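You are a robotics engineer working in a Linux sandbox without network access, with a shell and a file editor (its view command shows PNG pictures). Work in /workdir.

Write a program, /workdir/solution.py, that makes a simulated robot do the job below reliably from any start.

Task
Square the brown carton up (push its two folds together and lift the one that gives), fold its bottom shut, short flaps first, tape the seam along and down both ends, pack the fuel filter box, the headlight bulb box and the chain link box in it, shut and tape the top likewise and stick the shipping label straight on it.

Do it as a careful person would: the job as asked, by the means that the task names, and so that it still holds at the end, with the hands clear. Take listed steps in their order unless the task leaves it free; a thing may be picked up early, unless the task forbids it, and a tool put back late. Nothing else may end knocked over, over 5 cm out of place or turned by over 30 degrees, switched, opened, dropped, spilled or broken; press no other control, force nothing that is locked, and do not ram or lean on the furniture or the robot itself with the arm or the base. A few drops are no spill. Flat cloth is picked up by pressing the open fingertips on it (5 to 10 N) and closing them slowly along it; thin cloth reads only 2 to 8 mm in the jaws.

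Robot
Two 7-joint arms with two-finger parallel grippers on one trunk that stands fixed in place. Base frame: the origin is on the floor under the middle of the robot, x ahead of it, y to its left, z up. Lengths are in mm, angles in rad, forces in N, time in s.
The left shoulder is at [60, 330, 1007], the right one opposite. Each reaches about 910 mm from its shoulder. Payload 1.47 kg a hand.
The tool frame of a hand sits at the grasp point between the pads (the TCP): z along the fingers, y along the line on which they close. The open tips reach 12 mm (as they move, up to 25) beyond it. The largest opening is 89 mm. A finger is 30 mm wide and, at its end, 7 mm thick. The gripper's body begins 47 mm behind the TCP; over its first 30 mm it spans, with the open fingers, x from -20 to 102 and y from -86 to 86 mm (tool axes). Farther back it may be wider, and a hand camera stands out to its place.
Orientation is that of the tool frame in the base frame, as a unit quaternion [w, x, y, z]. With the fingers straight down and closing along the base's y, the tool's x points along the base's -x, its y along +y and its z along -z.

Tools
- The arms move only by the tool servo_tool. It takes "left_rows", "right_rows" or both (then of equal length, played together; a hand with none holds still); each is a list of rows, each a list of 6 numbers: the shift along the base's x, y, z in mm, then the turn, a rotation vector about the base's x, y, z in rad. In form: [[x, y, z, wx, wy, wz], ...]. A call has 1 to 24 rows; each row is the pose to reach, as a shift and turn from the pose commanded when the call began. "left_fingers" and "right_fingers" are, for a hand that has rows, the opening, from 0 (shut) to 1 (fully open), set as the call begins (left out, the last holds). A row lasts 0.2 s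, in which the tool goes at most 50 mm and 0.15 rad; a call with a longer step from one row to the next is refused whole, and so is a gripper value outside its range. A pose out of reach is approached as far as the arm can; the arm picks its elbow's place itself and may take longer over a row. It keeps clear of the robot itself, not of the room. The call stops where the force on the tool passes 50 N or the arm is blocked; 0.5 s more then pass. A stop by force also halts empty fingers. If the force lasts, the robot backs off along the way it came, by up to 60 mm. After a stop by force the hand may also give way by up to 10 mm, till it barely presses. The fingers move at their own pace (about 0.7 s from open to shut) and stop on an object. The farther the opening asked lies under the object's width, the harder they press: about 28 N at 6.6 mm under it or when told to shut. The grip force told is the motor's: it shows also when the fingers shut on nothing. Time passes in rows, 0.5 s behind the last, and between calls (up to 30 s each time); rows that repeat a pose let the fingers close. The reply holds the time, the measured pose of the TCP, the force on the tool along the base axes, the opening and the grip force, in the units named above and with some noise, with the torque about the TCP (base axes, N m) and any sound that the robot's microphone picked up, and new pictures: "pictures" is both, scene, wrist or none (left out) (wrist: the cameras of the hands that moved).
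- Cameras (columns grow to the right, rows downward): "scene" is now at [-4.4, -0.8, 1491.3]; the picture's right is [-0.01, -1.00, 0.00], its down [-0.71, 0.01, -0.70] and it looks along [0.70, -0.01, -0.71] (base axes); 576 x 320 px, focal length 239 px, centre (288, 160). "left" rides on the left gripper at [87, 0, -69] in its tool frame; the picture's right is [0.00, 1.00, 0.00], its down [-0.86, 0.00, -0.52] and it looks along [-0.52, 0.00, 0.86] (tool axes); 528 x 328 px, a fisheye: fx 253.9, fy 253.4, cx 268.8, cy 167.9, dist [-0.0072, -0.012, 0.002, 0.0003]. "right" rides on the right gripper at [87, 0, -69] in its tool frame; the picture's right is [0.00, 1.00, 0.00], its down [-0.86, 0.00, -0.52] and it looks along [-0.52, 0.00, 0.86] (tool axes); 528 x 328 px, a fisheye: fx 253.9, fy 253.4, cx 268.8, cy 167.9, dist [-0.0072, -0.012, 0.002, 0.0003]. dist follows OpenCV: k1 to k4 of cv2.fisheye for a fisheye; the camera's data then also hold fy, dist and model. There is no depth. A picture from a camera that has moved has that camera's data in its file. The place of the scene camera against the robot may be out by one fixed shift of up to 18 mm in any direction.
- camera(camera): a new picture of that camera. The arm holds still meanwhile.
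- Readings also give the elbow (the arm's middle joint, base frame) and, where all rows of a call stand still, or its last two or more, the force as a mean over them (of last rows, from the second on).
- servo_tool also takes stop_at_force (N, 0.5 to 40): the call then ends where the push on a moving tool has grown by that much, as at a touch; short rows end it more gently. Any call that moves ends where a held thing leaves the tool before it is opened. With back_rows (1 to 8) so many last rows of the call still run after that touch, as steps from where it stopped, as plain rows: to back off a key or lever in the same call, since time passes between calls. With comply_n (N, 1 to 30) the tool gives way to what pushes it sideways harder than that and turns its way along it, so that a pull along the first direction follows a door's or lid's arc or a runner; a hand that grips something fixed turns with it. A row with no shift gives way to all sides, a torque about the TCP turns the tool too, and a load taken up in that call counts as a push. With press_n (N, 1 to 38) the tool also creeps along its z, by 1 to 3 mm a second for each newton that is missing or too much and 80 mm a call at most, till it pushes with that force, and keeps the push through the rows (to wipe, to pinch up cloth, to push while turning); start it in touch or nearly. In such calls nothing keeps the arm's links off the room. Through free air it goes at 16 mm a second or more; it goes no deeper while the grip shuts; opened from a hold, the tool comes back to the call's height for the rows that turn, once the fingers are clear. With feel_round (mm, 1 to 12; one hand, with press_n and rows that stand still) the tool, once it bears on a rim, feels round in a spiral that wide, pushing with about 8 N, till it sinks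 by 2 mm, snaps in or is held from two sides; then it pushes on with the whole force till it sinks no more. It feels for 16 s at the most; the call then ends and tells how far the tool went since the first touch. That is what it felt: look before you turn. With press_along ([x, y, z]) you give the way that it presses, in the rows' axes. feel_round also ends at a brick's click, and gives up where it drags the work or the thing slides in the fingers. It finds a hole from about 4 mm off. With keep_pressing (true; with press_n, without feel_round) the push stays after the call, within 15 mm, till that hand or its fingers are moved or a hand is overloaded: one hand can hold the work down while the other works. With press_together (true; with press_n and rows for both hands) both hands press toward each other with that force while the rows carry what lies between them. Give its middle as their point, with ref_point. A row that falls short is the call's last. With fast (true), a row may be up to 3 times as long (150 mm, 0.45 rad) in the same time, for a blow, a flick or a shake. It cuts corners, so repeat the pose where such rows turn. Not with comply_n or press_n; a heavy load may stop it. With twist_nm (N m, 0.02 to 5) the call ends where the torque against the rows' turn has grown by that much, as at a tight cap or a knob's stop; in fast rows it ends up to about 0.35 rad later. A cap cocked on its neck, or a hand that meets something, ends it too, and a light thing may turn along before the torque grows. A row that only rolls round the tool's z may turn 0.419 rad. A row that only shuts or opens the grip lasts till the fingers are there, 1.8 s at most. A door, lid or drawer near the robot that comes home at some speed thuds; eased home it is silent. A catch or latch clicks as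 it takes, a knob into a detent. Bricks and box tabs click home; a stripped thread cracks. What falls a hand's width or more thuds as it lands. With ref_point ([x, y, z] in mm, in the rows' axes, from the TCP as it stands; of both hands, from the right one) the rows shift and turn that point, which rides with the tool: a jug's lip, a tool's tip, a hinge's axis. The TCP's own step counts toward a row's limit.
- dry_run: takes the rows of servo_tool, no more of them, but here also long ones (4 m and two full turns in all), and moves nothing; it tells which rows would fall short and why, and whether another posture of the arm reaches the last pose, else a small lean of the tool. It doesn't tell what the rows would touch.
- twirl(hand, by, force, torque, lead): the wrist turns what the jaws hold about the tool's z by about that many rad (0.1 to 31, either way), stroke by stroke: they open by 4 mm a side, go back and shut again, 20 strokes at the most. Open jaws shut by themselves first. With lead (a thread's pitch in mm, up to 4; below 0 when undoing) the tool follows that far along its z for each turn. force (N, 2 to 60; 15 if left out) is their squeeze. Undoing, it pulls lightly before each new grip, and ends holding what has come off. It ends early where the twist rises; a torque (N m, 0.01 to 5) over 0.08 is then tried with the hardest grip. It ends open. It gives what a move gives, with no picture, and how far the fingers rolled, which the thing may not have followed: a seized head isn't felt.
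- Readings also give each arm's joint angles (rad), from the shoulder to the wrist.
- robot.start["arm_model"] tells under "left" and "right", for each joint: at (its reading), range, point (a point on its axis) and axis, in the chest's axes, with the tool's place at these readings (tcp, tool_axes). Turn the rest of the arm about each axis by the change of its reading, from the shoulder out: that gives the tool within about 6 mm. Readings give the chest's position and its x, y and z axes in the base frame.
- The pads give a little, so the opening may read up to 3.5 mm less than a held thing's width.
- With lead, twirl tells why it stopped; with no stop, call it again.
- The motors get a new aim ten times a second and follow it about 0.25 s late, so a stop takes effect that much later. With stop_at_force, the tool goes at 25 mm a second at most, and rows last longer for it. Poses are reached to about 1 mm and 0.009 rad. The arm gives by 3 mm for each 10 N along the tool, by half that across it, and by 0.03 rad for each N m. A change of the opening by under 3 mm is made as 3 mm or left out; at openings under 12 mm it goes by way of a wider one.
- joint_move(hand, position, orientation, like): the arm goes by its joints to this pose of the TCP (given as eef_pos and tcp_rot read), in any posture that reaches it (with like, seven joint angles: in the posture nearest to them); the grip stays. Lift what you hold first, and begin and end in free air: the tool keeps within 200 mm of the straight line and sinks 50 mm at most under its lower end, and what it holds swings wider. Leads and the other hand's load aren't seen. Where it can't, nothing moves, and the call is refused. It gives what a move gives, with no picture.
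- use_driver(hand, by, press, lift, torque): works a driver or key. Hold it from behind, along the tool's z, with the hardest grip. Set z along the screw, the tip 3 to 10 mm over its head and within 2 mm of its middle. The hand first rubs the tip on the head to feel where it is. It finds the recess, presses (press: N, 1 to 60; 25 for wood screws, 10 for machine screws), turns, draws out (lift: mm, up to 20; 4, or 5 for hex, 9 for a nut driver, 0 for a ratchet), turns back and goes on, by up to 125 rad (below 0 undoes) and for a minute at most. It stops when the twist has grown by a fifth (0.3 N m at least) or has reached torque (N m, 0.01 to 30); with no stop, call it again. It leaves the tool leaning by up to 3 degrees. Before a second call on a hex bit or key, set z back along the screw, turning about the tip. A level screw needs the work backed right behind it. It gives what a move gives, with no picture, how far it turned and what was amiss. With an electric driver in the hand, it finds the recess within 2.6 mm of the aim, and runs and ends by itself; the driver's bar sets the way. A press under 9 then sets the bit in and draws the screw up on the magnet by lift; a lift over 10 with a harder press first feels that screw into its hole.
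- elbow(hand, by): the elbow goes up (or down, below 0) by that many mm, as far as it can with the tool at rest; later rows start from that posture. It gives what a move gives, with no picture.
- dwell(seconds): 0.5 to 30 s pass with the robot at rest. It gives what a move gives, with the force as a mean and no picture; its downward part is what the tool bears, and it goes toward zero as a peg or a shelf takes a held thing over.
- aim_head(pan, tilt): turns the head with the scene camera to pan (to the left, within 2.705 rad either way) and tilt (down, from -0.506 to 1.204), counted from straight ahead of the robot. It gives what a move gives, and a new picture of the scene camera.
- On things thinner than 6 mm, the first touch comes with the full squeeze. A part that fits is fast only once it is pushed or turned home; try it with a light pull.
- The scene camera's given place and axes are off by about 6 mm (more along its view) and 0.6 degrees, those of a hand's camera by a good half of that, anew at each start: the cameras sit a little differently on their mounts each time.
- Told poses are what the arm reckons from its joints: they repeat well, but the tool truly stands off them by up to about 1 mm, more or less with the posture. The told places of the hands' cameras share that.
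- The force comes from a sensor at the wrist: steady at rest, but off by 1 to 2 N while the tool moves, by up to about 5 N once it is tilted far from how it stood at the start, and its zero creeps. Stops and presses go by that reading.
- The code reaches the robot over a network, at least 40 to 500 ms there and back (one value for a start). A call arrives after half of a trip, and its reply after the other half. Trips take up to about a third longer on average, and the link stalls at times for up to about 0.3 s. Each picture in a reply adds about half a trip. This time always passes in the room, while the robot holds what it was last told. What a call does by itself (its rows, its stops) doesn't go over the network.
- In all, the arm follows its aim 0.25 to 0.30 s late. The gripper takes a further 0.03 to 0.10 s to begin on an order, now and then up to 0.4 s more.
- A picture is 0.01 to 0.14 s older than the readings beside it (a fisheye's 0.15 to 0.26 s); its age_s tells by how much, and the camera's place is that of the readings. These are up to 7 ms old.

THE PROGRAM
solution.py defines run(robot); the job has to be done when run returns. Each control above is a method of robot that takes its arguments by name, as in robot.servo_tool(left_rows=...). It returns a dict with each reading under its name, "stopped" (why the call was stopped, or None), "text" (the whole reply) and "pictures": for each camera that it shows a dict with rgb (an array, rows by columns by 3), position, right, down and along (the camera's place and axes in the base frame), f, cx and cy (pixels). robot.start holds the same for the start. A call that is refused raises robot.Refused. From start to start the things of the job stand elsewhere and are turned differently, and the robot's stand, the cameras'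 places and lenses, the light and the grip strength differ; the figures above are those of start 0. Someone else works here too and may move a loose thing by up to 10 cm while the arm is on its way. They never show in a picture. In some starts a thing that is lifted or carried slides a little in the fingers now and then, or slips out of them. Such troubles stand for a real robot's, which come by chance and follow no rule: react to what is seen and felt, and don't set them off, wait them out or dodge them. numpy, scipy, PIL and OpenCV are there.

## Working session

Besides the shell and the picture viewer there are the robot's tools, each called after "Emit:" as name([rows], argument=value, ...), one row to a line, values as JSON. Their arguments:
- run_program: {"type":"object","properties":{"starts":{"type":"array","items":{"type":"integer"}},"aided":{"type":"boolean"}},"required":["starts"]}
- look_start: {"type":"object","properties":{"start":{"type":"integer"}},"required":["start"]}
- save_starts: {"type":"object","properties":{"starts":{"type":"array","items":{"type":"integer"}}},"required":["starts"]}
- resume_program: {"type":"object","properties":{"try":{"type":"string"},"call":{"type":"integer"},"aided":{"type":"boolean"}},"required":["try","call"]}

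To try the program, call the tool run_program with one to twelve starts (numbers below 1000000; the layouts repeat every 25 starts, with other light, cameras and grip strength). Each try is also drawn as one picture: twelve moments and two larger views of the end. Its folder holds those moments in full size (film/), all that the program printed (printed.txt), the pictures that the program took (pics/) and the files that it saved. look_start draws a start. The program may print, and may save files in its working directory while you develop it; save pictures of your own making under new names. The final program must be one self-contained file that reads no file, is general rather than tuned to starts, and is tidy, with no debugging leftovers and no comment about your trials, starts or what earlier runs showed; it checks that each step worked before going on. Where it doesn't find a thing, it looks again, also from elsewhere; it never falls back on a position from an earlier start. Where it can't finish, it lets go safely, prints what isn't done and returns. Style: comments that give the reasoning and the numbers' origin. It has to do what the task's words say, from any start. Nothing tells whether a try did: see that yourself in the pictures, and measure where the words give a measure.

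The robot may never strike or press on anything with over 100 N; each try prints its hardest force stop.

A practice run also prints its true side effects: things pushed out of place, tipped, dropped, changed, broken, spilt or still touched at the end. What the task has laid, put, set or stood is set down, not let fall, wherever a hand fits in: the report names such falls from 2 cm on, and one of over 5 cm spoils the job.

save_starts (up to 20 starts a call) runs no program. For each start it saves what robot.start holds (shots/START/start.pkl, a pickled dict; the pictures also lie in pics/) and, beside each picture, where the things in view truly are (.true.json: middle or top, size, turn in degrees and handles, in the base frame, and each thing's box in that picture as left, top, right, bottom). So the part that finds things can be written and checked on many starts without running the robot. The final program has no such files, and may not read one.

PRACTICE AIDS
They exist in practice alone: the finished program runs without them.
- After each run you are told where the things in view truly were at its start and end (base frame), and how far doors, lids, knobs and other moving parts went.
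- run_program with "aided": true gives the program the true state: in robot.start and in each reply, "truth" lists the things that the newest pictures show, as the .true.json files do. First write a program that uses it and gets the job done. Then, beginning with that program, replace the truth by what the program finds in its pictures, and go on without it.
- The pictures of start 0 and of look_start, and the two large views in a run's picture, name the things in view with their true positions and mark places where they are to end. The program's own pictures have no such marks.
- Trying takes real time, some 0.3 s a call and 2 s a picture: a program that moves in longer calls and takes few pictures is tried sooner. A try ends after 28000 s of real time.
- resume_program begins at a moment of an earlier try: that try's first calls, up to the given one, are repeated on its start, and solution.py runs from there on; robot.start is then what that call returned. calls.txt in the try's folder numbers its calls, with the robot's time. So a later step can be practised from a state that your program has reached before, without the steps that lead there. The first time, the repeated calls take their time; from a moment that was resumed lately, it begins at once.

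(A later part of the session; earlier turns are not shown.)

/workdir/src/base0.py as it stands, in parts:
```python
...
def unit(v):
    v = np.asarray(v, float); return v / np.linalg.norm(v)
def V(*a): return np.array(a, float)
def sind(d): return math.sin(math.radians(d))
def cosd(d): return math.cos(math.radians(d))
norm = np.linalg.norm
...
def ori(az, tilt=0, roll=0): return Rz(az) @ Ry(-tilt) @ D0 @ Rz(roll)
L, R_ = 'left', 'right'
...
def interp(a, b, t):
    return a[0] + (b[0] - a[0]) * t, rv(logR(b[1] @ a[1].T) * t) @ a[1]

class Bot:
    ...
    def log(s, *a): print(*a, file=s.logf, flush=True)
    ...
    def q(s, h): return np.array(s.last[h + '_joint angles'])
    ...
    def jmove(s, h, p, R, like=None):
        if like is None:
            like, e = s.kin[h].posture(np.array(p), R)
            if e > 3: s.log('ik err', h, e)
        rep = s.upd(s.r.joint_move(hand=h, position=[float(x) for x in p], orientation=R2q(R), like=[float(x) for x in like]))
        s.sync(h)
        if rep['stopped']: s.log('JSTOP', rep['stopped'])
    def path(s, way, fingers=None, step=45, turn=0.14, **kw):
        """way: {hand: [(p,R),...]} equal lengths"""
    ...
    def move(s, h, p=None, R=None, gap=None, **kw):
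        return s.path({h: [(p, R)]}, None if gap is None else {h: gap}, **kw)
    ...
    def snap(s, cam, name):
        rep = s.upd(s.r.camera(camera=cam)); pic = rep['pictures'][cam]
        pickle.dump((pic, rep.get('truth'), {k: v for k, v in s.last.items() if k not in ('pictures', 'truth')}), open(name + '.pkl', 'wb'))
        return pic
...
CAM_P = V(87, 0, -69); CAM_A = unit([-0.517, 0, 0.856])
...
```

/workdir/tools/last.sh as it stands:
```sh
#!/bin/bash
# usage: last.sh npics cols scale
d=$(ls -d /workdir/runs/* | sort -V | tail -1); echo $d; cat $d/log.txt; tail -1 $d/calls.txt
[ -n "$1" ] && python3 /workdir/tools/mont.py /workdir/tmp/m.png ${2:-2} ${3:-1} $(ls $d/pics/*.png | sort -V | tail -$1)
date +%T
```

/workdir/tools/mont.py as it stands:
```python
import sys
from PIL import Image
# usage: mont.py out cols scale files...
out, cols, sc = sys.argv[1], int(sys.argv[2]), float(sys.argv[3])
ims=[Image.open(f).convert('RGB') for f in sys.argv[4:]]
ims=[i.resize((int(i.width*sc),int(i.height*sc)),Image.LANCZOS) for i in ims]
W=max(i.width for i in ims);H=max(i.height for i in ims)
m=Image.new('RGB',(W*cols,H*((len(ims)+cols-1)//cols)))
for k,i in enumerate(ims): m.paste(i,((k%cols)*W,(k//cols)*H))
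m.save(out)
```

Emit:
resume_program(try="015_start2", call=69, aided=true)

```text
start 2: the program ran to its end; ended at 168 s after 20 calls; force stops 0; side effects: lot carton back bottom is still touched; picture: runs/035_start2/film.png
truly, at the start (base frame, mm): brown carton middle [550.0, -185.0, 802.0], turned -90.0 degrees; fuel filter box middle [477.0, 179.0, 822.0], turned -147.0 degrees; brown carton inside top [508.0, -185.0, 878.0], turned -90.0 degrees; headlight bulb box middle [433.0, 63.0, 820.0], turned -59.0 degrees; chain link box middle [627.0, 164.0, 814.0], turned -51.0 degrees; shipping label middle [622.0, 40.0, 875.0], turned -90.0 degrees; brown carton left bottom flap middle [468.0, -155.0, 808.0], turned to 0.0 degrees (shut 90.0, open 0.0); brown carton front bottom flap middle [464.0, -185.0, 802.0], turned to 0.0 degrees (shut 90.0, open 0.0); brown carton back bottom flap middle [464.0, -335.0, 811.0], turned to 0.0 degrees (shut 90.0, open 0.0); brown carton left wall middle [550.0, -155.0, 808.0], turned to 2.0 degrees (shut 90.0, open 0.0); brown carton back wall middle [550.0, -335.0, 811.0], turned to 178.0 degrees (shut 90.0, open 0.0); brown carton left top flap middle [632.0, -155.0, 808.0], turned to 0.0 degrees (shut 90.0, open 0.0); label stand middle [640.0, 40.0, 837.0], turned -90.0 degrees; brown carton front top flap middle [636.0, -185.0, 802.0], turned to 0.0 degrees (shut 90.0, open 0.0); brown carton back top flap middle [636.0, -335.0, 811.0], turned to 0.0 degrees (shut 90.0, open 0.0)
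truly, at the end (base frame, mm): brown carton middle [417.0, -187.0, 924.0], turned -92.0 degrees; fuel filter box middle [477.0, 179.0, 822.0], turned -147.0 degrees; brown carton inside top [493.0, -190.0, 966.0], turned -92.0 degrees; headlight bulb box middle [433.0, 63.0, 820.0], turned -59.0 degrees; chain link box middle [627.0, 164.0, 814.0], turned -51.0 degrees; shipping label middle [622.0, 40.0, 875.0], turned -90.0 degrees; brown carton left bottom flap middle [495.0, -123.0, 968.0], turned to 90.0 degrees (shut 90.0, open 0.0); brown carton left wall middle [497.0, -84.0, 924.0], turned to 88.7 degrees (shut 90.0, open 0.0); brown carton back bottom flap middle [532.0, -194.0, 972.0], turned to 90.3 degrees (shut 90.0, open 0.0); brown carton front bottom flap middle [417.0, -187.0, 1010.0], turned to 0.3 degrees (shut 90.0, open 0.0); brown carton back wall middle [570.0, -195.0, 924.0], turned to 91.3 degrees (shut 90.0, open 0.0); brown carton right bottom flap middle [492.0, -260.0, 968.0], turned to 90.0 degrees (shut 90.0, open 0.0); brown carton left top flap middle [497.0, -85.0, 842.0], turned to 1.2 degrees (shut 90.0, open 0.0); brown carton right wall middle [491.0, -298.0, 924.0], turned to 88.7 degrees (shut 90.0, open 0.0); brown carton front top flap middle [417.0, -187.0, 838.0], turned to 0.2 degrees (shut 90.0, open 0.0); brown carton back top flap middle [569.0, -195.0, 838.0], turned to 2.0 degrees (shut 90.0, open 0.0)
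truly, parts that move: brown carton left bottom flap turns from 90 (shut) to 0 (open) degrees: 0 at the start, 0 to 93.3 on the way, 90 at the end; brown carton front bottom flap turns from 90 (shut) to 0 (open) degrees: 0 at the start, 0 to 0.3 on the way, 0.3 at the end; brown carton back bottom flap turns from 90 (shut) to 0 (open) degrees: 0 at the start, -1.2 to 90.3 on the way, 90.3 at the end; brown carton left wall turns from 90 (shut) to 0 (open) degrees: 2 at the start, 2 to 89.1 on the way, 88.7 at the end; brown carton back wall turns from 90 (shut) to 0 (open) degrees: 178 at the start, 90.9 to 178 on the way, 91.3 at the end; brown carton left top flap turns from 90 (shut) to 0 (open) degrees: 0 at the start, 0 to 1.2 on the way, 1.2 at the end; brown carton front top flap turns from 90 (shut) to 0 (open) degrees: 0 at the start, 0 to 2.7 on the way, 0.2 at the end; brown carton back top flap turns from 90 (shut) to 0 (open) degrees: 0 at the start, -0.6 to 2 on the way, 2 at the end
```

```bash
cd /workdir && tools/last.sh 3 2 1.3
```

```text
/workdir/runs/035_start2
2 ready L [ 571.1 -118.9 1122. ] [-0.7 -0.2  0. ] R [ 492.4 -190.8 1088.8] [-0.2 -0.1  0.2] bw=90.9 ftf=1.6 lbf=71.3 lw=89.1 rbf=72.4 rw=89.1 ([415.0, -187.0, 924.0], -92.0, 90)
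[0.3 0.5 0.4 1.2 0.4 1.1 0.5] [-0.1 -0.2  0.4  2.   0.   1.2  0.3]
4 hold L [ 571.4 -118.6 1122.1] [-0.5 -0.3  0. ] R [ 491.8 -190.7  981.4] [0.9 0.4 2.3] bw=91.2 ftf=1.9 lbf=93.1 lw=88.8 rbf=94.0 rw=88.8 ([415.0, -187.0, 924.0], -92.0, 90)
6 above L [ 570.2 -118.6 1079.9] [-0.1  0.2 -0.5] R [ 491.4 -190.9  981.3] [0.  0.3 2. ] bw=91.3 ftf=2.0 lbf=93.3 lw=88.7 rbf=94.0 rw=88.7 ([415.0, -187.0, 924.0], -92.0, 90)
7 press L [ 572.1 -118.5 1069.2] [-0.8  0.7 10.4] R [ 491.5 -190.9  981.5] [0.5 0.  1.8] bbf=-1.2 bw=91.3 ftf=1.9 lbf=93.1 lw=88.7 rbf=93.9 rw=88.7 ([415.0, -187.0, 924.0], -92.0, 90)
8 far 5 L [ 566.  -118.3 1069.4] [ 0.9  0.6 11.1] R [ 491.3 -190.8  981.4] [0.3 0.  1.8] bbf=3.3 bw=91.3 ftf=2.0 lbf=93.1 lw=88.7 rbf=93.9 rw=88.7 ([415.0, -187.0, 924.0], -92.0, 90)
9 far 10 L [ 560.2 -118.2 1068.5] [ 1.6 -0.4 10.7] R [ 491.1 -190.7  981.1] [-0.6  0.1  1.9] bbf=7.5 bw=91.3 ftf=2.1 lbf=93.1 lw=88.7 rbf=93.9 rw=88.7 ([414.0, -187.0, 924.0], -92.0, 90)
10 far 15 L [ 553.5 -118.  1067.6] [ 2.3 -1.3  9.4] R [ 491.1 -190.7  981.2] [-1.   0.2  1.9] bbf=12.4 bw=91.3 ftf=2.3 lbf=93.1 lw=88.7 rbf=93.9 rw=88.7 ([414.0, -187.0, 924.0], -92.0, 90)
11 far 22 L [ 545.1 -117.6 1065.8] [ 2.4 -1.5  8.4] R [ 491.1 -190.8  981.2] [-1.1  0.3  2.1] bbf=18.4 bw=91.3 ftf=2.7 lbf=93.1 lw=88.7 rbf=93.9 rw=88.7 ([413.0, -187.0, 924.0], -92.0, 90)
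12 far 30 L [ 534.7 -117.4 1061.7] [ 2.  -1.4  7.1] R [ 491.2 -190.8  981.2] [-1.   0.1  1.9] bbf=26.8 bw=91.3 ftf=2.7 lbf=93.1 lw=88.7 rbf=93.9 rw=88.7 ([413.0, -187.0, 924.0], -92.0, 90)
13 far 38 L [ 525.8 -117.1 1056.5] [ 1.7 -0.9  5.4] R [ 491.2 -190.8  981.2] [-0.9  0.   2. ] bbf=34.8 bw=91.3 ftf=2.7 lbf=93.0 lw=88.7 rbf=93.9 rw=88.7 ([413.0, -187.0, 924.0], -92.0, 90)
14 far 45 L [ 518.7 -117.  1051.3] [ 0.9 -0.5  5.6] R [ 491.2 -190.8  981.2] [-0.8  0.1  2. ] bbf=41.5 bw=91.3 ftf=2.7 lbf=93.0 lw=88.7 rbf=93.9 rw=88.7 ([413.0, -187.0, 924.0], -92.0, 90)
16 off L [ 518.4 -117.  1051. ] [ 0.7 -0.2  5.4] R [ 494.2 -190.  1079.3] [-0.1  0.1  0.2] bbf=41.8 bw=91.3 ftf=2.7 lbf=84.8 ltf=1.2 lw=88.7 rbf=87.5 rw=88.7 ([413.0, -187.0, 924.0], -92.0, 90)
17 far 60 L [ 505.9 -116.6 1036.9] [ 0.5 -0.8  5. ] R [ 494.1 -190.  1079. ] [-0.5 -0.7 -0.1] bbf=56.3 bw=91.2 ftf=2.3 lbf=86.7 ltf=1.2 lw=88.8 rbf=88.2 rw=88.8 ([414.0, -187.0, 924.0], -92.0, 90)
18 far 75 L [ 498.5 -116.1 1018.4] [ 0.7 -0.5  4.5] R [ 494.1 -189.9 1078.9] [-0.7 -1.1 -0.3] bbf=72.4 btf=1.1 bw=91.3 ftf=1.1 lbf=88.2 ltf=1.2 lw=88.7 rbf=88.9 rw=88.7 ([416.0, -187.0, 924.0], -92.0, 90)
19 far 90 L [ 495.6 -116.3  995.1] [-0.8  0.5  7.3] R [ 494.1 -189.7 1079.1] [-0.2  0.   0. ] bbf=90.3 btf=2.0 bw=91.3 lbf=90.0 ltf=1.2 lw=88.7 rbf=90.0 rw=88.7 ([417.0, -187.0, 924.0], -92.0, 90)
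20  L [ 495.6 -116.3  995.1] [-0.8  0.5  7.3] R [ 494.1 -189.7 1079.1] [-0.2  0.   0. ] bbf=90.3 btf=2.0 bw=91.3 lbf=90.0 ltf=1.2 lw=88.7 rbf=90.0 rw=88.7 ([417.0, -187.0, 924.0], -92.0, 90)
89 168.3 s camera
02:06:14
```

```bash
cd /workdir
cat > src/e23.py <<'E'
SH = {L: V(60, 330, 1007), R_: V(60, -330, 1007)}
AIM = unit([-sind(19), 0, cosd(19)])
def view(h, target, dist, az=None):
    d = target - SH[h]; r = norm(d[:2])
    if az is None: az = math.degrees(math.atan2(d[1], d[0]))
    R = ori(az, float(np.interp(r, [600, 850], [19, 45])))
    return target - R @ AIM * dist - R @ CAM_P, R
def run(robot):
    b = Bot(robot)
    T = {}
    b.jmove(L, *view(L, V(570, 110, 800), 480, 0)); b.jmove(R_, *view(R_, V(570, -380, 800), 480, 0))
    b.log(b.q(L), b.q(R_))
    for h in (L, R_):
        b.snap(h, 'survey_' + h); T.update(b.T())
    for n in ('fuel filter box', 'headlight bulb box', 'chain link box', 'shipping label'):
        if n not in T: b.log('missing', n); continue
        b.move(L, *view(L, V(*T[n]['centre']), 240)); b.snap(L, n.split()[0]); T.update(b.T())
    c = (V(*T['brown carton']['centre']) + V(*T['back wall']['centre'])) / 2
    b.move(L, *view(L, V(570, 110, 800), 480, 0))
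    b.move(R_, *view(R_, c, 360, 0)); b.snap(R_, 'flat'); T.update(b.T())
    b.move(R_, *view(R_, V(*T['red tape gun']['centre']) if 'red tape gun' in T else V(560, -600, 830), 340, 0)); b.snap(R_, 'gun'); T.update(b.T())
    pickle.dump(T, open('T.pkl', 'wb'))
    robot.aim_head(pan=2.5, tilt=-0.4)
    b.path({L: [(V(500, 400, 1300), ori(30, 90))], R_: [(V(500, -400, 1300), ori(-30, 90))]})
E
cat src/base0.py src/e23.py > solution.py; grep -o '"name": "[^"]*"' start0/pics/*.json | sort | uniq | head -30; ls start0 start0/pics
```

```text
start0:
pics

start0/pics:
000_left.json
000_left.png
000_right.json
000_right.png
000_scene.json
000_scene.png
```

Emit:
run_program(starts=[25], aided=true)

```text
start 25: the program ran to its end; ended at 28 s after 19 calls; force stops 0; side effects: none; picture: runs/036_start25/film.png
truly, at the start (base frame, mm): fuel filter box middle [599.0, 229.0, 822.0], turned 31.0 degrees; brown carton inside top [616.0, -157.0, 878.0], turned -97.0 degrees; headlight bulb box middle [574.0, 91.0, 820.0], turned 75.0 degrees; chain link box middle [738.0, 246.0, 814.0], turned -139.0 degrees; shipping label middle [673.0, 78.0, 875.0], turned -91.0 degrees; brown carton front bottom flap middle [572.0, -152.0, 802.0], turned to 0.0 degrees (shut 90.0, open 0.0); brown carton left bottom flap middle [580.0, -122.0, 808.0], turned to 0.0 degrees (shut 90.0, open 0.0); brown carton back bottom flap middle [554.0, -300.0, 811.0], turned to 0.0 degrees (shut 90.0, open 0.0); brown carton left wall middle [662.0, -133.0, 808.0], turned to 2.0 degrees (shut 90.0, open 0.0); brown carton back wall middle [639.0, -311.0, 811.0], turned to 178.0 degrees (shut 90.0, open 0.0); brown carton left top flap middle [744.0, -143.0,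 808.0], turned to 0.0 degrees (shut 90.0, open 0.0); brown carton front top flap middle [744.0, -173.0, 802.0], turned to 0.0 degrees (shut 90.0, open 0.0); brown carton back top flap middle [725.0, -322.0, 811.0], turned to 0.0 degrees (shut 90.0, open 0.0); label stand middle [691.0, 78.0, 837.0], turned -91.0 degrees
truly, at the end (base frame, mm): brown carton middle [658.0, -162.0, 802.0], turned -97.0 degrees; fuel filter box middle [599.0, 229.0, 822.0], turned 31.0 degrees; brown carton inside top [616.0, -157.0, 878.0], turned -97.0 degrees; headlight bulb box middle [574.0, 91.0, 820.0], turned 75.0 degrees; chain link box middle [738.0, 246.0, 814.0], turned -139.0 degrees; shipping label middle [673.0, 78.0, 875.0], turned -91.0 degrees
truly, parts that move: brown carton front bottom flap turns from 90 (shut) to 0 (open) degrees: 0 at the start, 0 to 0 on the way, 0 at the end; brown carton left bottom flap turns from 90 (shut) to 0 (open) degrees: 0 at the start, 0 to 0 on the way, 0 at the end; brown carton back bottom flap turns from 90 (shut) to 0 (open) degrees: 0 at the start, 0 to 0 on the way, 0 at the end; brown carton left wall turns from 90 (shut) to 0 (open) degrees: 2 at the start, 2 to 2 on the way, 2 at the end; brown carton back wall turns from 90 (shut) to 0 (open) degrees: 178 at the start, 178 to 178 on the way, 178 at the end; brown carton left top flap turns from 90 (shut) to 0 (open) degrees: 0 at the start, 0 to 0 on the way, 0 at the end; brown carton front top flap turns from 90 (shut) to 0 (open) degrees: 0 at the start, 0 to 0 on the way, 0 at the end; brown carton back top flap turns from 90 (shut) to 0 (open) degrees: 0 at the start, 0 to 0 on the way, 0 at the end
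```

```bash
cd /workdir && tools/last.sh 9 3 1
```

```text
/workdir/runs/036_start25
[ 0.5 -0.1  0.   1.6 -0.2  1.3  0.5] [-0.1 -0.3 -0.   1.8  0.   1.3 -0.1]
19 27.8 s servo_tool
02:08:11
```

View /workdir/tmp/m.png

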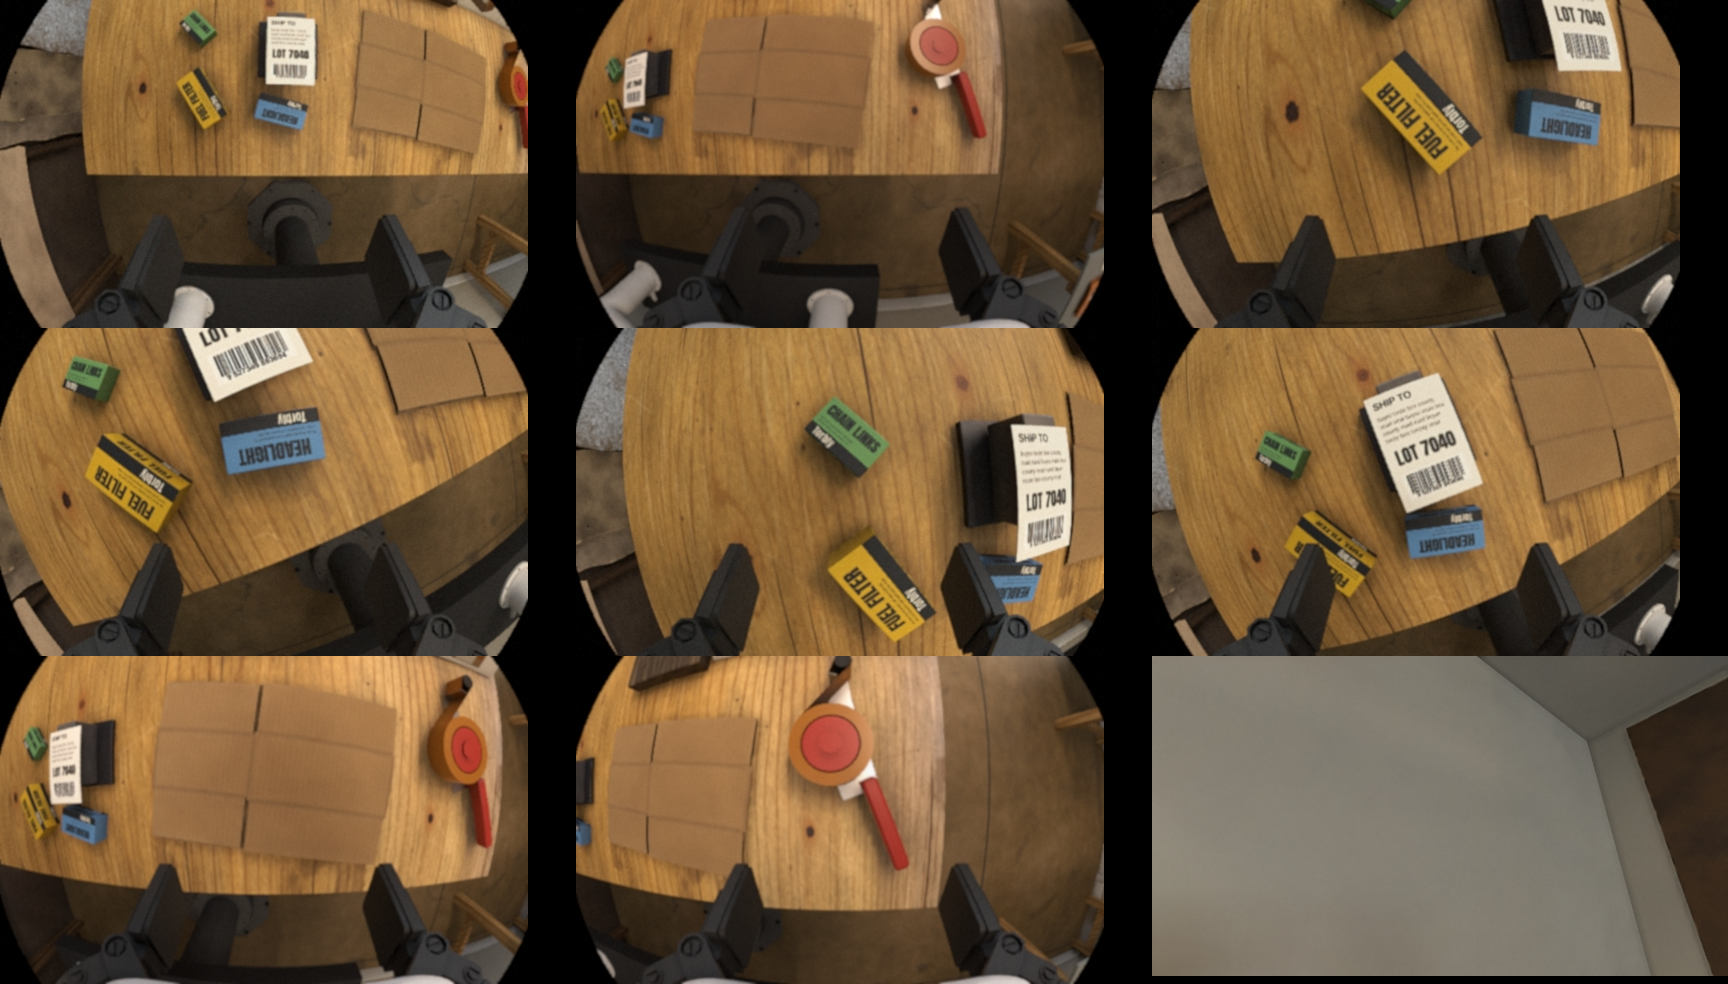

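```bash
cd /workdir && sed -i 's/V(570, /V(610, /g' src/e23.py && sed -i 's/^    robot.aim_head.*$//; s/^    b.path({L: \[(V(500, 400.*$//' src/e23.py && cat src/base0.py src/e23.py > solution.py
```

```text
(no output)
```

Emit:
run_program(starts=[26,27,28,29,30,31,32,33,34,35,36,37], aided=true)

```text
start 26: the program ran to its end; ended at 26 s after 17 calls; force stops 0; side effects: none; picture: runs/037_start26/film.png
truly, at the start (base frame, mm): fuel filter box middle [482.0, 37.0, 822.0], turned -139.0 degrees; brown carton inside top [558.0, -157.0, 878.0], turned -115.0 degrees; headlight bulb box middle [470.0, 201.0, 820.0], turned -16.0 degrees; chain link box middle [681.0, 206.0, 814.0], turned -151.0 degrees; shipping label middle [655.0, 67.0, 875.0], turned -78.0 degrees; brown carton back bottom flap middle [454.0, -274.0, 811.0], turned to 0.0 degrees (shut 90.0, open 0.0); brown carton right bottom flap middle [445.0, -303.0, 804.0], turned to -0.0 degrees (shut 90.0, open 0.0); brown carton back wall middle [533.0, -310.0, 811.0], turned to 178.0 degrees (shut 90.0, open 0.0); brown carton front bottom flap middle [517.0, -138.0, 802.0], turned to 0.0 degrees (shut 90.0, open 0.0); brown carton left bottom flap middle [534.0, -112.0, 808.0], turned to 0.0 degrees (shut 90.0, open 0.0); brown carton left wall middle [608.0, -147.0, 808.0], turned to 2.0 degrees (shut 90.0, open 0.0); label stand middle [673.0, 71.0, 837.0], turned -78.0 degrees; brown carton back top flap middle [611.0, -347.0, 811.0], turned to 0.0 degrees (shut 90.0, open 0.0); brown carton front top flap middle [674.0, -211.0, 802.0], turned to 0.0 degrees (shut 90.0, open 0.0); brown carton left top flap middle [683.0, -182.0, 808.0], turned to 0.0 degrees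 (shut 90.0, open 0.0)
truly, at the end (base frame, mm): brown carton middle [596.0, -174.0, 802.0], turned -115.0 degrees; fuel filter box middle [482.0, 37.0, 822.0], turned -139.0 degrees; brown carton inside top [558.0, -157.0, 878.0], turned -115.0 degrees; headlight bulb box middle [470.0, 201.0, 820.0], turned -16.0 degrees; chain link box middle [681.0, 206.0, 814.0], turned -151.0 degrees; shipping label middle [655.0, 67.0, 875.0], turned -78.0 degrees; red tape gun middle [638.0, -560.0, 829.0], turned 11.0 degrees; brown carton back top flap middle [611.0, -347.0, 811.0], turned to 0.0 degrees (shut 90.0, open 0.0); brown carton back wall middle [533.0, -310.0, 811.0], turned to 178.0 degrees (shut 90.0, open 0.0); label stand middle [673.0, 71.0, 837.0], turned -78.0 degrees; carton leaflet middle [919.0, -510.0, 924.0], turned -90.0 degrees; brown carton back bottom flap middle [454.0, -274.0, 811.0], turned to 0.0 degrees (shut 90.0, open 0.0); brown carton left bottom flap middle [534.0, -112.0, 808.0], turned to 0.0 degrees (shut 90.0, open 0.0)
truly, parts that move: brown carton back bottom flap turns from 90 (shut) to 0 (open) degrees: 0 at the start, 0 to 0 on the way, 0 at the end; brown carton right bottom flap turns from 90 (shut) to 0 (open) degrees: -0 at the start, -0 to -0 on the way, -0 at the end; brown carton back wall turns from 90 (shut) to 0 (open) degrees: 178 at the start, 178 to 178 on the way, 178 at the end; brown carton front bottom flap turns from 90 (shut) to 0 (open) degrees: 0 at the start, 0 to 0 on the way, 0 at the end; brown carton left bottom flap turns from 90 (shut) to 0 (open) degrees: 0 at the start, 0 to 0 on the way, 0 at the end; brown carton left wall turns from 90 (shut) to 0 (open) degrees: 2 at the start, 2 to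 2 on the way, 2 at the end; brown carton back top flap turns from 90 (shut) to 0 (open) degrees: 0 at the start, 0 to 0 on the way, 0 at the end; brown carton front top flap turns from 90 (shut) to 0 (open) degrees: 0 at the start, 0 to 0 on the way, 0 at the end

start 27: the program ran to its end; ended at 26 s after 17 calls; force stops 0; side effects: none; picture: runs/037_start27/film.png
truly, at the start (base frame, mm): fuel filter box middle [477.0, 179.0, 822.0], turned -147.0 degrees; brown carton inside top [508.0, -185.0, 878.0], turned -90.0 degrees; headlight bulb box middle [433.0, 63.0, 820.0], turned -59.0 degrees; chain link box middle [627.0, 164.0, 814.0], turned -51.0 degrees; shipping label middle [622.0, 40.0, 875.0], turned -90.0 degrees; brown carton left bottom flap middle [468.0, -155.0, 808.0], turned to 0.0 degrees (shut 90.0, open 0.0); brown carton front bottom flap middle [464.0, -185.0, 802.0], turned to 0.0 degrees (shut 90.0, open 0.0); brown carton left wall middle [550.0, -155.0, 808.0], turned to 2.0 degrees (shut 90.0, open 0.0); brown carton back bottom flap middle [464.0, -335.0, 811.0], turned to 0.0 degrees (shut 90.0, open 0.0); brown carton back wall middle [550.0, -335.0, 811.0], turned to 178.0 degrees (shut 90.0, open 0.0); label stand middle [640.0, 40.0, 837.0], turned -90.0 degrees; brown carton left top flap middle [632.0, -155.0, 808.0], turned to 0.0 degrees (shut 90.0, open 0.0); brown carton front top flap middle [636.0, -185.0, 802.0], turned to 0.0 degrees (shut 90.0, open 0.0); brown carton back top flap middle [636.0, -335.0, 811.0], turned to 0.0 degrees (shut 90.0, open 0.0)
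truly, at the end (base frame, mm): brown carton middle [550.0, -185.0, 802.0], turned -90.0 degrees; fuel filter box middle [477.0, 179.0, 822.0], turned -147.0 degrees; brown carton inside top [508.0, -185.0, 878.0], turned -90.0 degrees; headlight bulb box middle [433.0, 63.0, 820.0], turned -59.0 degrees; chain link box middle [627.0, 164.0, 814.0], turned -51.0 degrees; shipping label middle [622.0, 40.0, 875.0], turned -90.0 degrees; red tape gun middle [559.0, -576.0, 829.0], turned 10.0 degrees; brown carton right bottom flap middle [468.0, -365.0, 804.0], turned to -0.0 degrees (shut 90.0, open 0.0); brown carton right wall middle [550.0, -365.0, 804.0], turned to 2.0 degrees (shut 90.0, open 0.0); brown carton back bottom flap middle [464.0, -335.0, 811.0], turned to 0.0 degrees (shut 90.0, open 0.0); brown carton back wall middle [550.0, -335.0, 811.0], turned to 178.0 degrees (shut 90.0, open 0.0); brown carton right top flap middle [632.0, -365.0, 804.0], turned to -0.0 degrees (shut 90.0, open 0.0); label stand middle [640.0, 40.0, 837.0], turned -90.0 degrees; brown carton back top flap middle [636.0, -335.0, 811.0], turned to 0.0 degrees (shut 90.0, open 0.0); carton leaflet middle [869.0, -560.0, 924.0], turned -90.0 degrees
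truly, parts that move: brown carton left bottom flap turns from 90 (shut) to 0 (open) degrees: 0 at the start, 0 to 0 on the way, 0 at the end; brown carton front bottom flap turns from 90 (shut) to 0 (open) degrees: 0 at the start, 0 to 0 on the way, 0 at the end; brown carton left wall turns from 90 (shut) to 0 (open) degrees: 2 at the start, 2 to 2 on the way, 2 at the end; brown carton back bottom flap turns from 90 (shut) to 0 (open) degrees: 0 at the start, 0 to 0 on the way, 0 at the end; brown carton back wall turns from 90 (shut) to 0 (open) degrees: 178 at the start, 178 to 178 on the way, 178 at the end; brown carton left top flap turns from 90 (shut) to 0 (open) degrees: 0 at the start, 0 to 0 on the way, 0 at the end; brown carton front top flap turns from 90 (shut) to 0 (open) degrees: 0 at the start, 0 to 0 on the way, 0 at the end; brown carton back top flap turns from 90 (shut) to 0 (open) degrees: 0 at the start, 0 to 0 on the way, 0 at the end

start 28: the program ran to its end; ended at 20 s after 17 calls; force stops 0; side effects: none; picture: runs/037_start28/film.png
truly, at the start (base frame, mm): brown carton middle [683.0, -182.0, 802.0], turned -93.0 degrees; fuel filter box middle [561.0, -47.0, 822.0], turned 6.0 degrees; brown carton inside top [641.0, -180.0, 878.0], turned -93.0 degrees; headlight bulb box middle [510.0, 111.0, 820.0], turned 143.0 degrees; chain link box middle [615.0, 76.0, 814.0], turned 151.0 degrees; shipping label middle [719.0, 104.0, 875.0], turned -88.0 degrees; brown carton front bottom flap middle [596.0, -177.0, 802.0], turned to 0.0 degrees (shut 90.0, open 0.0); brown carton left bottom flap middle [602.0, -147.0, 808.0], turned to 0.0 degrees (shut 90.0, open 0.0); brown carton back bottom flap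 middle [588.0, -327.0, 811.0], turned to 0.0 degrees (shut 90.0, open 0.0); brown carton right bottom flap middle [590.0, -357.0, 804.0], turned to -0.0 degrees (shut 90.0, open 0.0); brown carton left wall middle [684.0, -152.0, 808.0], turned to 2.0 degrees (shut 90.0, open 0.0); brown carton back wall middle [674.0, -332.0, 811.0], turned to 178.0 degrees (shut 90.0, open 0.0)
truly, at the end (base frame, mm): brown carton middle [683.0, -182.0, 802.0], turned -93.0 degrees; fuel filter box middle [561.0, -47.0, 822.0], turned 6.0 degrees; brown carton inside top [641.0, -180.0, 878.0], turned -93.0 degrees; headlight bulb box middle [510.0, 111.0, 820.0], turned 143.0 degrees; chain link box middle [615.0, 76.0, 814.0], turned 151.0 degrees; shipping label middle [719.0, 104.0, 875.0], turned -88.0 degrees; red tape gun middle [665.0, -540.0, 829.0], turned 15.0 degrees; brown carton right wall middle [673.0, -362.0, 804.0], turned to 2.0 degrees (shut 90.0, open 0.0); brown carton back bottom flap middle [588.0, -327.0, 811.0], turned to 0.0 degrees (shut 90.0, open 0.0); brown carton back wall middle [674.0, -332.0, 811.0], turned to 178.0 degrees (shut 90.0, open 0.0); brown carton back top flap middle [760.0, -337.0, 811.0], turned to 0.0 degrees (shut 90.0, open 0.0); label stand middle [737.0, 105.0, 837.0], turned -88.0 degrees; carton leaflet middle [969.0, -560.0, 924.0], turned -90.0 degrees
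truly, parts that move: brown carton front bottom flap turns from 90 (shut) to 0 (open) degrees: 0 at the start, 0 to 0 on the way, 0 at the end; brown carton left bottom flap turns from 90 (shut) to 0 (open) degrees: 0 at the start, 0 to 0 on the way, 0 at the end; brown carton back bottom flap turns from 90 (shut) to 0 (open) degrees: 0 at the start, 0 to 0 on the way, 0 at the end; brown carton right bottom flap turns from 90 (shut) to 0 (open) degrees: -0 at the start, -0 to -0 on the way, -0 at the end; brown carton left wall turns from 90 (shut) to 0 (open) degrees: 2 at the start, 2 to 2 on the way, 2 at the end; brown carton back wall turns from 90 (shut) to 0 (open) degrees: 178 at the start, 178 to 178 on the way, 178 at the end; brown carton back top flap turns from 90 (shut) to 0 (open) degrees: 0 at the start, 0 to 0 on the way, 0 at the end; brown carton left top flap turns from 90 (shut) to 0 (open) degrees: 0 at the start, 0 to 0 on the way, 0 at the end

start 29: the program ran to its end; ended at 22 s after 17 calls; force stops 0; side effects: none; picture: runs/037_start29/film.png
truly, at the start (base frame, mm): fuel filter box middle [557.0, 306.0, 822.0], turned -136.0 degrees; brown carton inside top [548.0, -104.0, 878.0], turned -117.0 degrees; headlight bulb box middle [463.0, 43.0, 820.0], turned -10.0 degrees; chain link box middle [549.0, 84.0, 814.0], turned 83.0 degrees; shipping label middle [646.0, 83.0, 875.0], turned -71.0 degrees; brown carton back bottom flap middle [440.0, -217.0, 811.0], turned to 0.0 degrees (shut 90.0, open 0.0); brown carton right bottom flap middle [430.0, -246.0, 804.0], turned to -0.0 degrees (shut 90.0, open 0.0); brown carton back wall middle [517.0, -257.0, 811.0], turned to 178.0 degrees (shut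 90.0, open 0.0); brown carton front bottom flap middle [509.0, -84.0, 802.0], turned to 0.0 degrees (shut 90.0, open 0.0); brown carton back top flap middle [594.0, -296.0, 811.0], turned to 0.0 degrees (shut 90.0, open 0.0); brown carton left bottom flap middle [526.0, -59.0, 808.0], turned to 0.0 degrees (shut 90.0, open 0.0); brown carton left wall middle [600.0, -97.0, 808.0], turned to 2.0 degrees (shut 90.0, open 0.0); brown carton front top flap middle [663.0, -163.0, 802.0], turned to 0.0 degrees (shut 90.0, open 0.0); brown carton left top flap middle [673.0, -134.0, 808.0], turned to 0.0 degrees (shut 90.0, open 0.0); red tape gun middle [587.0, -480.0, 829.0], turned 4.0 degrees; label stand middle [663.0, 89.0, 837.0], turned -71.0 degrees
truly, at the end (base frame, mm): brown carton middle [586.0, -123.0, 802.0], turned -117.0 degrees; fuel filter box middle [557.0, 306.0, 822.0], turned -136.0 degrees; brown carton inside top [548.0, -104.0, 878.0], turned -117.0 degrees; headlight bulb box middle [463.0, 43.0, 820.0], turned -10.0 degrees; chain link box middle [549.0, 84.0, 814.0], turned 83.0 degrees; shipping label middle [646.0, 83.0, 875.0], turned -71.0 degrees; red tape gun middle [587.0, -480.0, 829.0], turned 4.0 degrees; brown carton back top flap middle [594.0, -296.0, 811.0], turned to 0.0 degrees (shut 90.0, open 0.0); brown carton back wall middle [517.0, -257.0, 811.0], turned to 178.0 degrees (shut 90.0, open 0.0); label stand middle [663.0, 89.0, 837.0], turned -71.0 degrees; brown carton back bottom flap middle [440.0, -217.0, 811.0], turned to 0.0 degrees (shut 90.0, open 0.0); brown carton left bottom flap middle [526.0, -59.0, 808.0], turned to 0.0 degrees (shut 90.0, open 0.0); carton leaflet middle [907.0, -513.0, 924.0], turned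 -92.0 degrees; brown carton front bottom flap middle [509.0, -84.0, 802.0], turned to 0.0 degrees (shut 90.0, open 0.0); brown carton left wall middle [600.0, -97.0, 808.0], turned to 2.0 degrees (shut 90.0, open 0.0); brown carton front top flap middle [663.0, -163.0, 802.0], turned to 0.0 degrees (shut 90.0, open 0.0)
truly, parts that move: brown carton back bottom flap turns from 90 (shut) to 0 (open) degrees: 0 at the start, 0 to 0 on the way, 0 at the end; brown carton right bottom flap turns from 90 (shut) to 0 (open) degrees: -0 at the start, -0 to -0 on the way, -0 at the end; brown carton back wall turns from 90 (shut) to 0 (open) degrees: 178 at the start, 178 to 178 on the way, 178 at the end; brown carton front bottom flap turns from 90 (shut) to 0 (open) degrees: 0 at the start, 0 to 0 on the way, 0 at the end; brown carton back top flap turns from 90 (shut) to 0 (open) degrees: 0 at the start, 0 to 0 on the way, 0 at the end; brown carton left bottom flap turns from 90 (shut) to 0 (open) degrees: 0 at the start, 0 to 0 on the way, 0 at the end; brown carton left wall turns from 90 (shut) to 0 (open) degrees: 2 at the start, 2 to 2 on the way, 2 at the end; brown carton front top flap turns from 90 (shut) to 0 (open) degrees: 0 at the start, 0 to 0 on the way, 0 at the end

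start 30: the program ran to its end; ended at 23 s after 17 calls; force stops 0; side effects: none; picture: runs/037_start30/film.png
truly, at the start (base frame, mm): fuel filter box middle [438.0, -33.0, 822.0], turned -86.0 degrees; brown carton inside top [552.0, -222.0, 878.0], turned -103.0 degrees; headlight bulb box middle [535.0, 8.0, 820.0], turned 92.0 degrees; chain link box middle [520.0, 163.0, 814.0], turned -2.0 degrees; shipping label middle [651.0, 123.0, 875.0], turned -110.0 degrees; brown carton front bottom flap middle [509.0, -213.0, 802.0], turned to 0.0 degrees (shut 90.0, open 0.0); brown carton left bottom flap middle [519.0, -184.0, 808.0], turned to 0.0 degrees (shut 90.0, open 0.0); brown carton back bottom flap middle [476.0, -359.0, 811.0], turned to 0.0 degrees (shut 90.0, open 0.0); label stand middle [668.0, 117.0, 837.0], turned -110.0 degrees; brown carton left wall middle [600.0, -202.0, 808.0], turned to 2.0 degrees (shut 90.0, open 0.0); brown carton back wall middle [561.0, -378.0, 811.0], turned to 178.0 degrees (shut 90.0, open 0.0)
truly, at the end (base frame, mm): brown carton middle [593.0, -232.0, 802.0], turned -103.0 degrees; fuel filter box middle [438.0, -33.0, 822.0], turned -86.0 degrees; brown carton inside top [552.0, -222.0, 878.0], turned -103.0 degrees; headlight bulb box middle [535.0, 8.0, 820.0], turned 92.0 degrees; chain link box middle [520.0, 163.0, 814.0], turned -2.0 degrees; shipping label middle [651.0, 123.0, 875.0], turned -110.0 degrees; red tape gun middle [618.0, -581.0, 829.0], turned -5.0 degrees; brown carton back wall middle [561.0, -378.0, 811.0], turned to 178.0 degrees (shut 90.0, open 0.0); brown carton back top flap middle [645.0, -397.0, 811.0], turned to 0.0 degrees (shut 90.0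, open 0.0); brown carton back bottom flap middle [476.0, -359.0, 811.0], turned to 0.0 degrees (shut 90.0, open 0.0); label stand middle [668.0, 117.0, 837.0], turned -110.0 degrees; carton leaflet middle [932.0, -562.0, 924.0], turned -90.0 degrees; brown carton front top flap middle [678.0, -250.0, 802.0], turned to 0.0 degrees (shut 90.0, open 0.0)
truly, parts that move: brown carton front bottom flap turns from 90 (shut) to 0 (open) degrees: 0 at the start, 0 to 0 on the way, 0 at the end; brown carton left bottom flap turns from 90 (shut) to 0 (open) degrees: 0 at the start, 0 to 0 on the way, 0 at the end; brown carton back bottom flap turns from 90 (shut) to 0 (open) degrees: 0 at the start, 0 to 0 on the way, 0 at the end; brown carton left wall turns from 90 (shut) to 0 (open) degrees: 2 at the start, 2 to 2 on the way, 2 at the end; brown carton back wall turns from 90 (shut) to 0 (open) degrees: 178 at the start, 178 to 178 on the way, 178 at the end; brown carton back top flap turns from 90 (shut) to 0 (open) degrees: 0 at the start, 0 to 0 on the way, 0 at the end; brown carton front top flap turns from 90 (shut) to 0 (open) degrees: 0 at the start, 0 to 0 on the way, 0 at the end; brown carton left top flap turns from 90 (shut) to 0 (open) degrees: 0 at the start, 0 to 0 on the way, 0 at the end

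start 31: the program ran to its end; ended at 26 s after 17 calls; force stops 0; side effects: none; picture: runs/037_start31/film.png
truly, at the start (base frame, mm): brown carton middle [441.0, -175.0, 802.0], turned -86.0 degrees; fuel filter box middle [438.0, 32.0, 822.0], turned -36.0 degrees; brown carton inside top [399.0, -178.0, 878.0], turned -86.0 degrees; headlight bulb box middle [487.0, 199.0, 820.0], turned -63.0 degrees; chain link box middle [584.0, 283.0, 814.0], turned 147.0 degrees; shipping label middle [597.0, 61.0, 875.0], turned -98.0 degrees; brown carton left wall middle [439.0, -145.0, 808.0], turned to 2.0 degrees (shut 90.0, open 0.0); label stand middle [615.0, 59.0, 837.0], turned -98.0 degrees; brown carton left bottom flap middle [357.0, -150.0, 808.0], turned to 0.0 degrees (shut 90.0, open 0.0); brown carton front bottom flap middle [355.0, -181.0, 802.0], turned to 0.0 degrees (shut 90.0, open 0.0); brown carton back wall middle [451.0, -325.0, 811.0], turned to 178.0 degrees (shut 90.0, open 0.0); brown carton left top flap middle [521.0, -140.0, 808.0], turned to 0.0 degrees (shut 90.0, open 0.0); brown carton front top flap middle [527.0, -170.0, 802.0], turned to 0.0 degrees (shut 90.0, open 0.0); brown carton back bottom flap middle [364.0, -330.0, 811.0], turned to 0.0 degrees (shut 90.0, open 0.0); brown carton back top flap middle [537.0, -319.0, 811.0], turned to 0.0 degrees (shut 90.0, open 0.0); red tape gun middle [543.0, -518.0, 829.0], turned 13.0 degrees
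truly, at the end (base frame, mm): brown carton middle [441.0, -175.0, 802.0], turned -86.0 degrees; fuel filter box middle [438.0, 32.0, 822.0], turned -36.0 degrees; brown carton inside top [399.0, -178.0, 878.0], turned -86.0 degrees; headlight bulb box middle [487.0, 199.0, 820.0], turned -63.0 degrees; chain link box middle [584.0, 283.0, 814.0], turned 147.0 degrees; shipping label middle [597.0, 61.0, 875.0], turned -98.0 degrees; red tape gun middle [543.0, -518.0, 829.0], turned 13.0 degrees; brown carton back wall middle [451.0, -325.0, 811.0], turned to 178.0 degrees (shut 90.0, open 0.0); brown carton back top flap middle [537.0, -319.0, 811.0], turned to 0.0 degrees (shut 90.0, open 0.0); brown carton back bottom flap middle [364.0, -330.0, 811.0], turned to 0.0 degrees (shut 90.0, open 0.0); label stand middle [615.0, 59.0, 837.0], turned -98.0 degrees; carton leaflet middle [869.0, -510.0, 924.0], turned -90.0 degrees; brown carton front top flap middle [527.0, -170.0, 802.0], turned to 0.0 degrees (shut 90.0, open 0.0)
truly, parts that move: brown carton left wall turns from 90 (shut) to 0 (open) degrees: 2 at the start, 2 to 2 on the way, 2 at the end; brown carton left bottom flap turns from 90 (shut) to 0 (open) degrees: 0 at the start, 0 to 0 on the way, 0 at the end; brown carton front bottom flap turns from 90 (shut) to 0 (open) degrees: 0 at the start, 0 to 0 on the way, 0 at the end; brown carton back wall turns from 90 (shut) to 0 (open) degrees: 178 at the start, 178 to 178 on the way, 178 at the end; brown carton left top flap turns from 90 (shut) to 0 (open) degrees: 0 at the start, 0 to 0 on the way, 0 at the end; brown carton front top flap turns from 90 (shut) to 0 (open) degrees: 0 at the start, 0 to 0 on the way, 0 at the end; brown carton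 back bottom flap turns from 90 (shut) to 0 (open) degrees: 0 at the start, 0 to 0 on the way, 0 at the end; brown carton back top flap turns from 90 (shut) to 0 (open) degrees: 0 at the start, 0 to 0 on the way, 0 at the end

start 32: the program ran to its end; ended at 22 s after 17 calls; force stops 0; side effects: none; picture: runs/037_start32/film.png
truly, at the start (base frame, mm): brown carton middle [650.0, -285.0, 802.0], turned -90.0 degrees; fuel filter box middle [661.0, 73.0, 822.0], turned 120.0 degrees; brown carton inside top [608.0, -285.0, 878.0], turned -90.0 degrees; headlight bulb box middle [519.0, -46.0, 820.0], turned -167.0 degrees; chain link box middle [628.0, -64.0, 814.0], turned -168.0 degrees; shipping label middle [722.0, -60.0, 875.0], turned -90.0 degrees; brown carton left bottom flap middle [568.0, -255.0, 808.0], turned to 0.0 degrees (shut 90.0, open 0.0); brown carton front bottom flap middle [564.0, -285.0, 802.0], turned to 0.0 degrees (shut 90.0, open 0.0); brown carton back bottom flap middle [564.0, -435.0, 811.0], turned to 0.0 degrees (shut 90.0, open 0.0)
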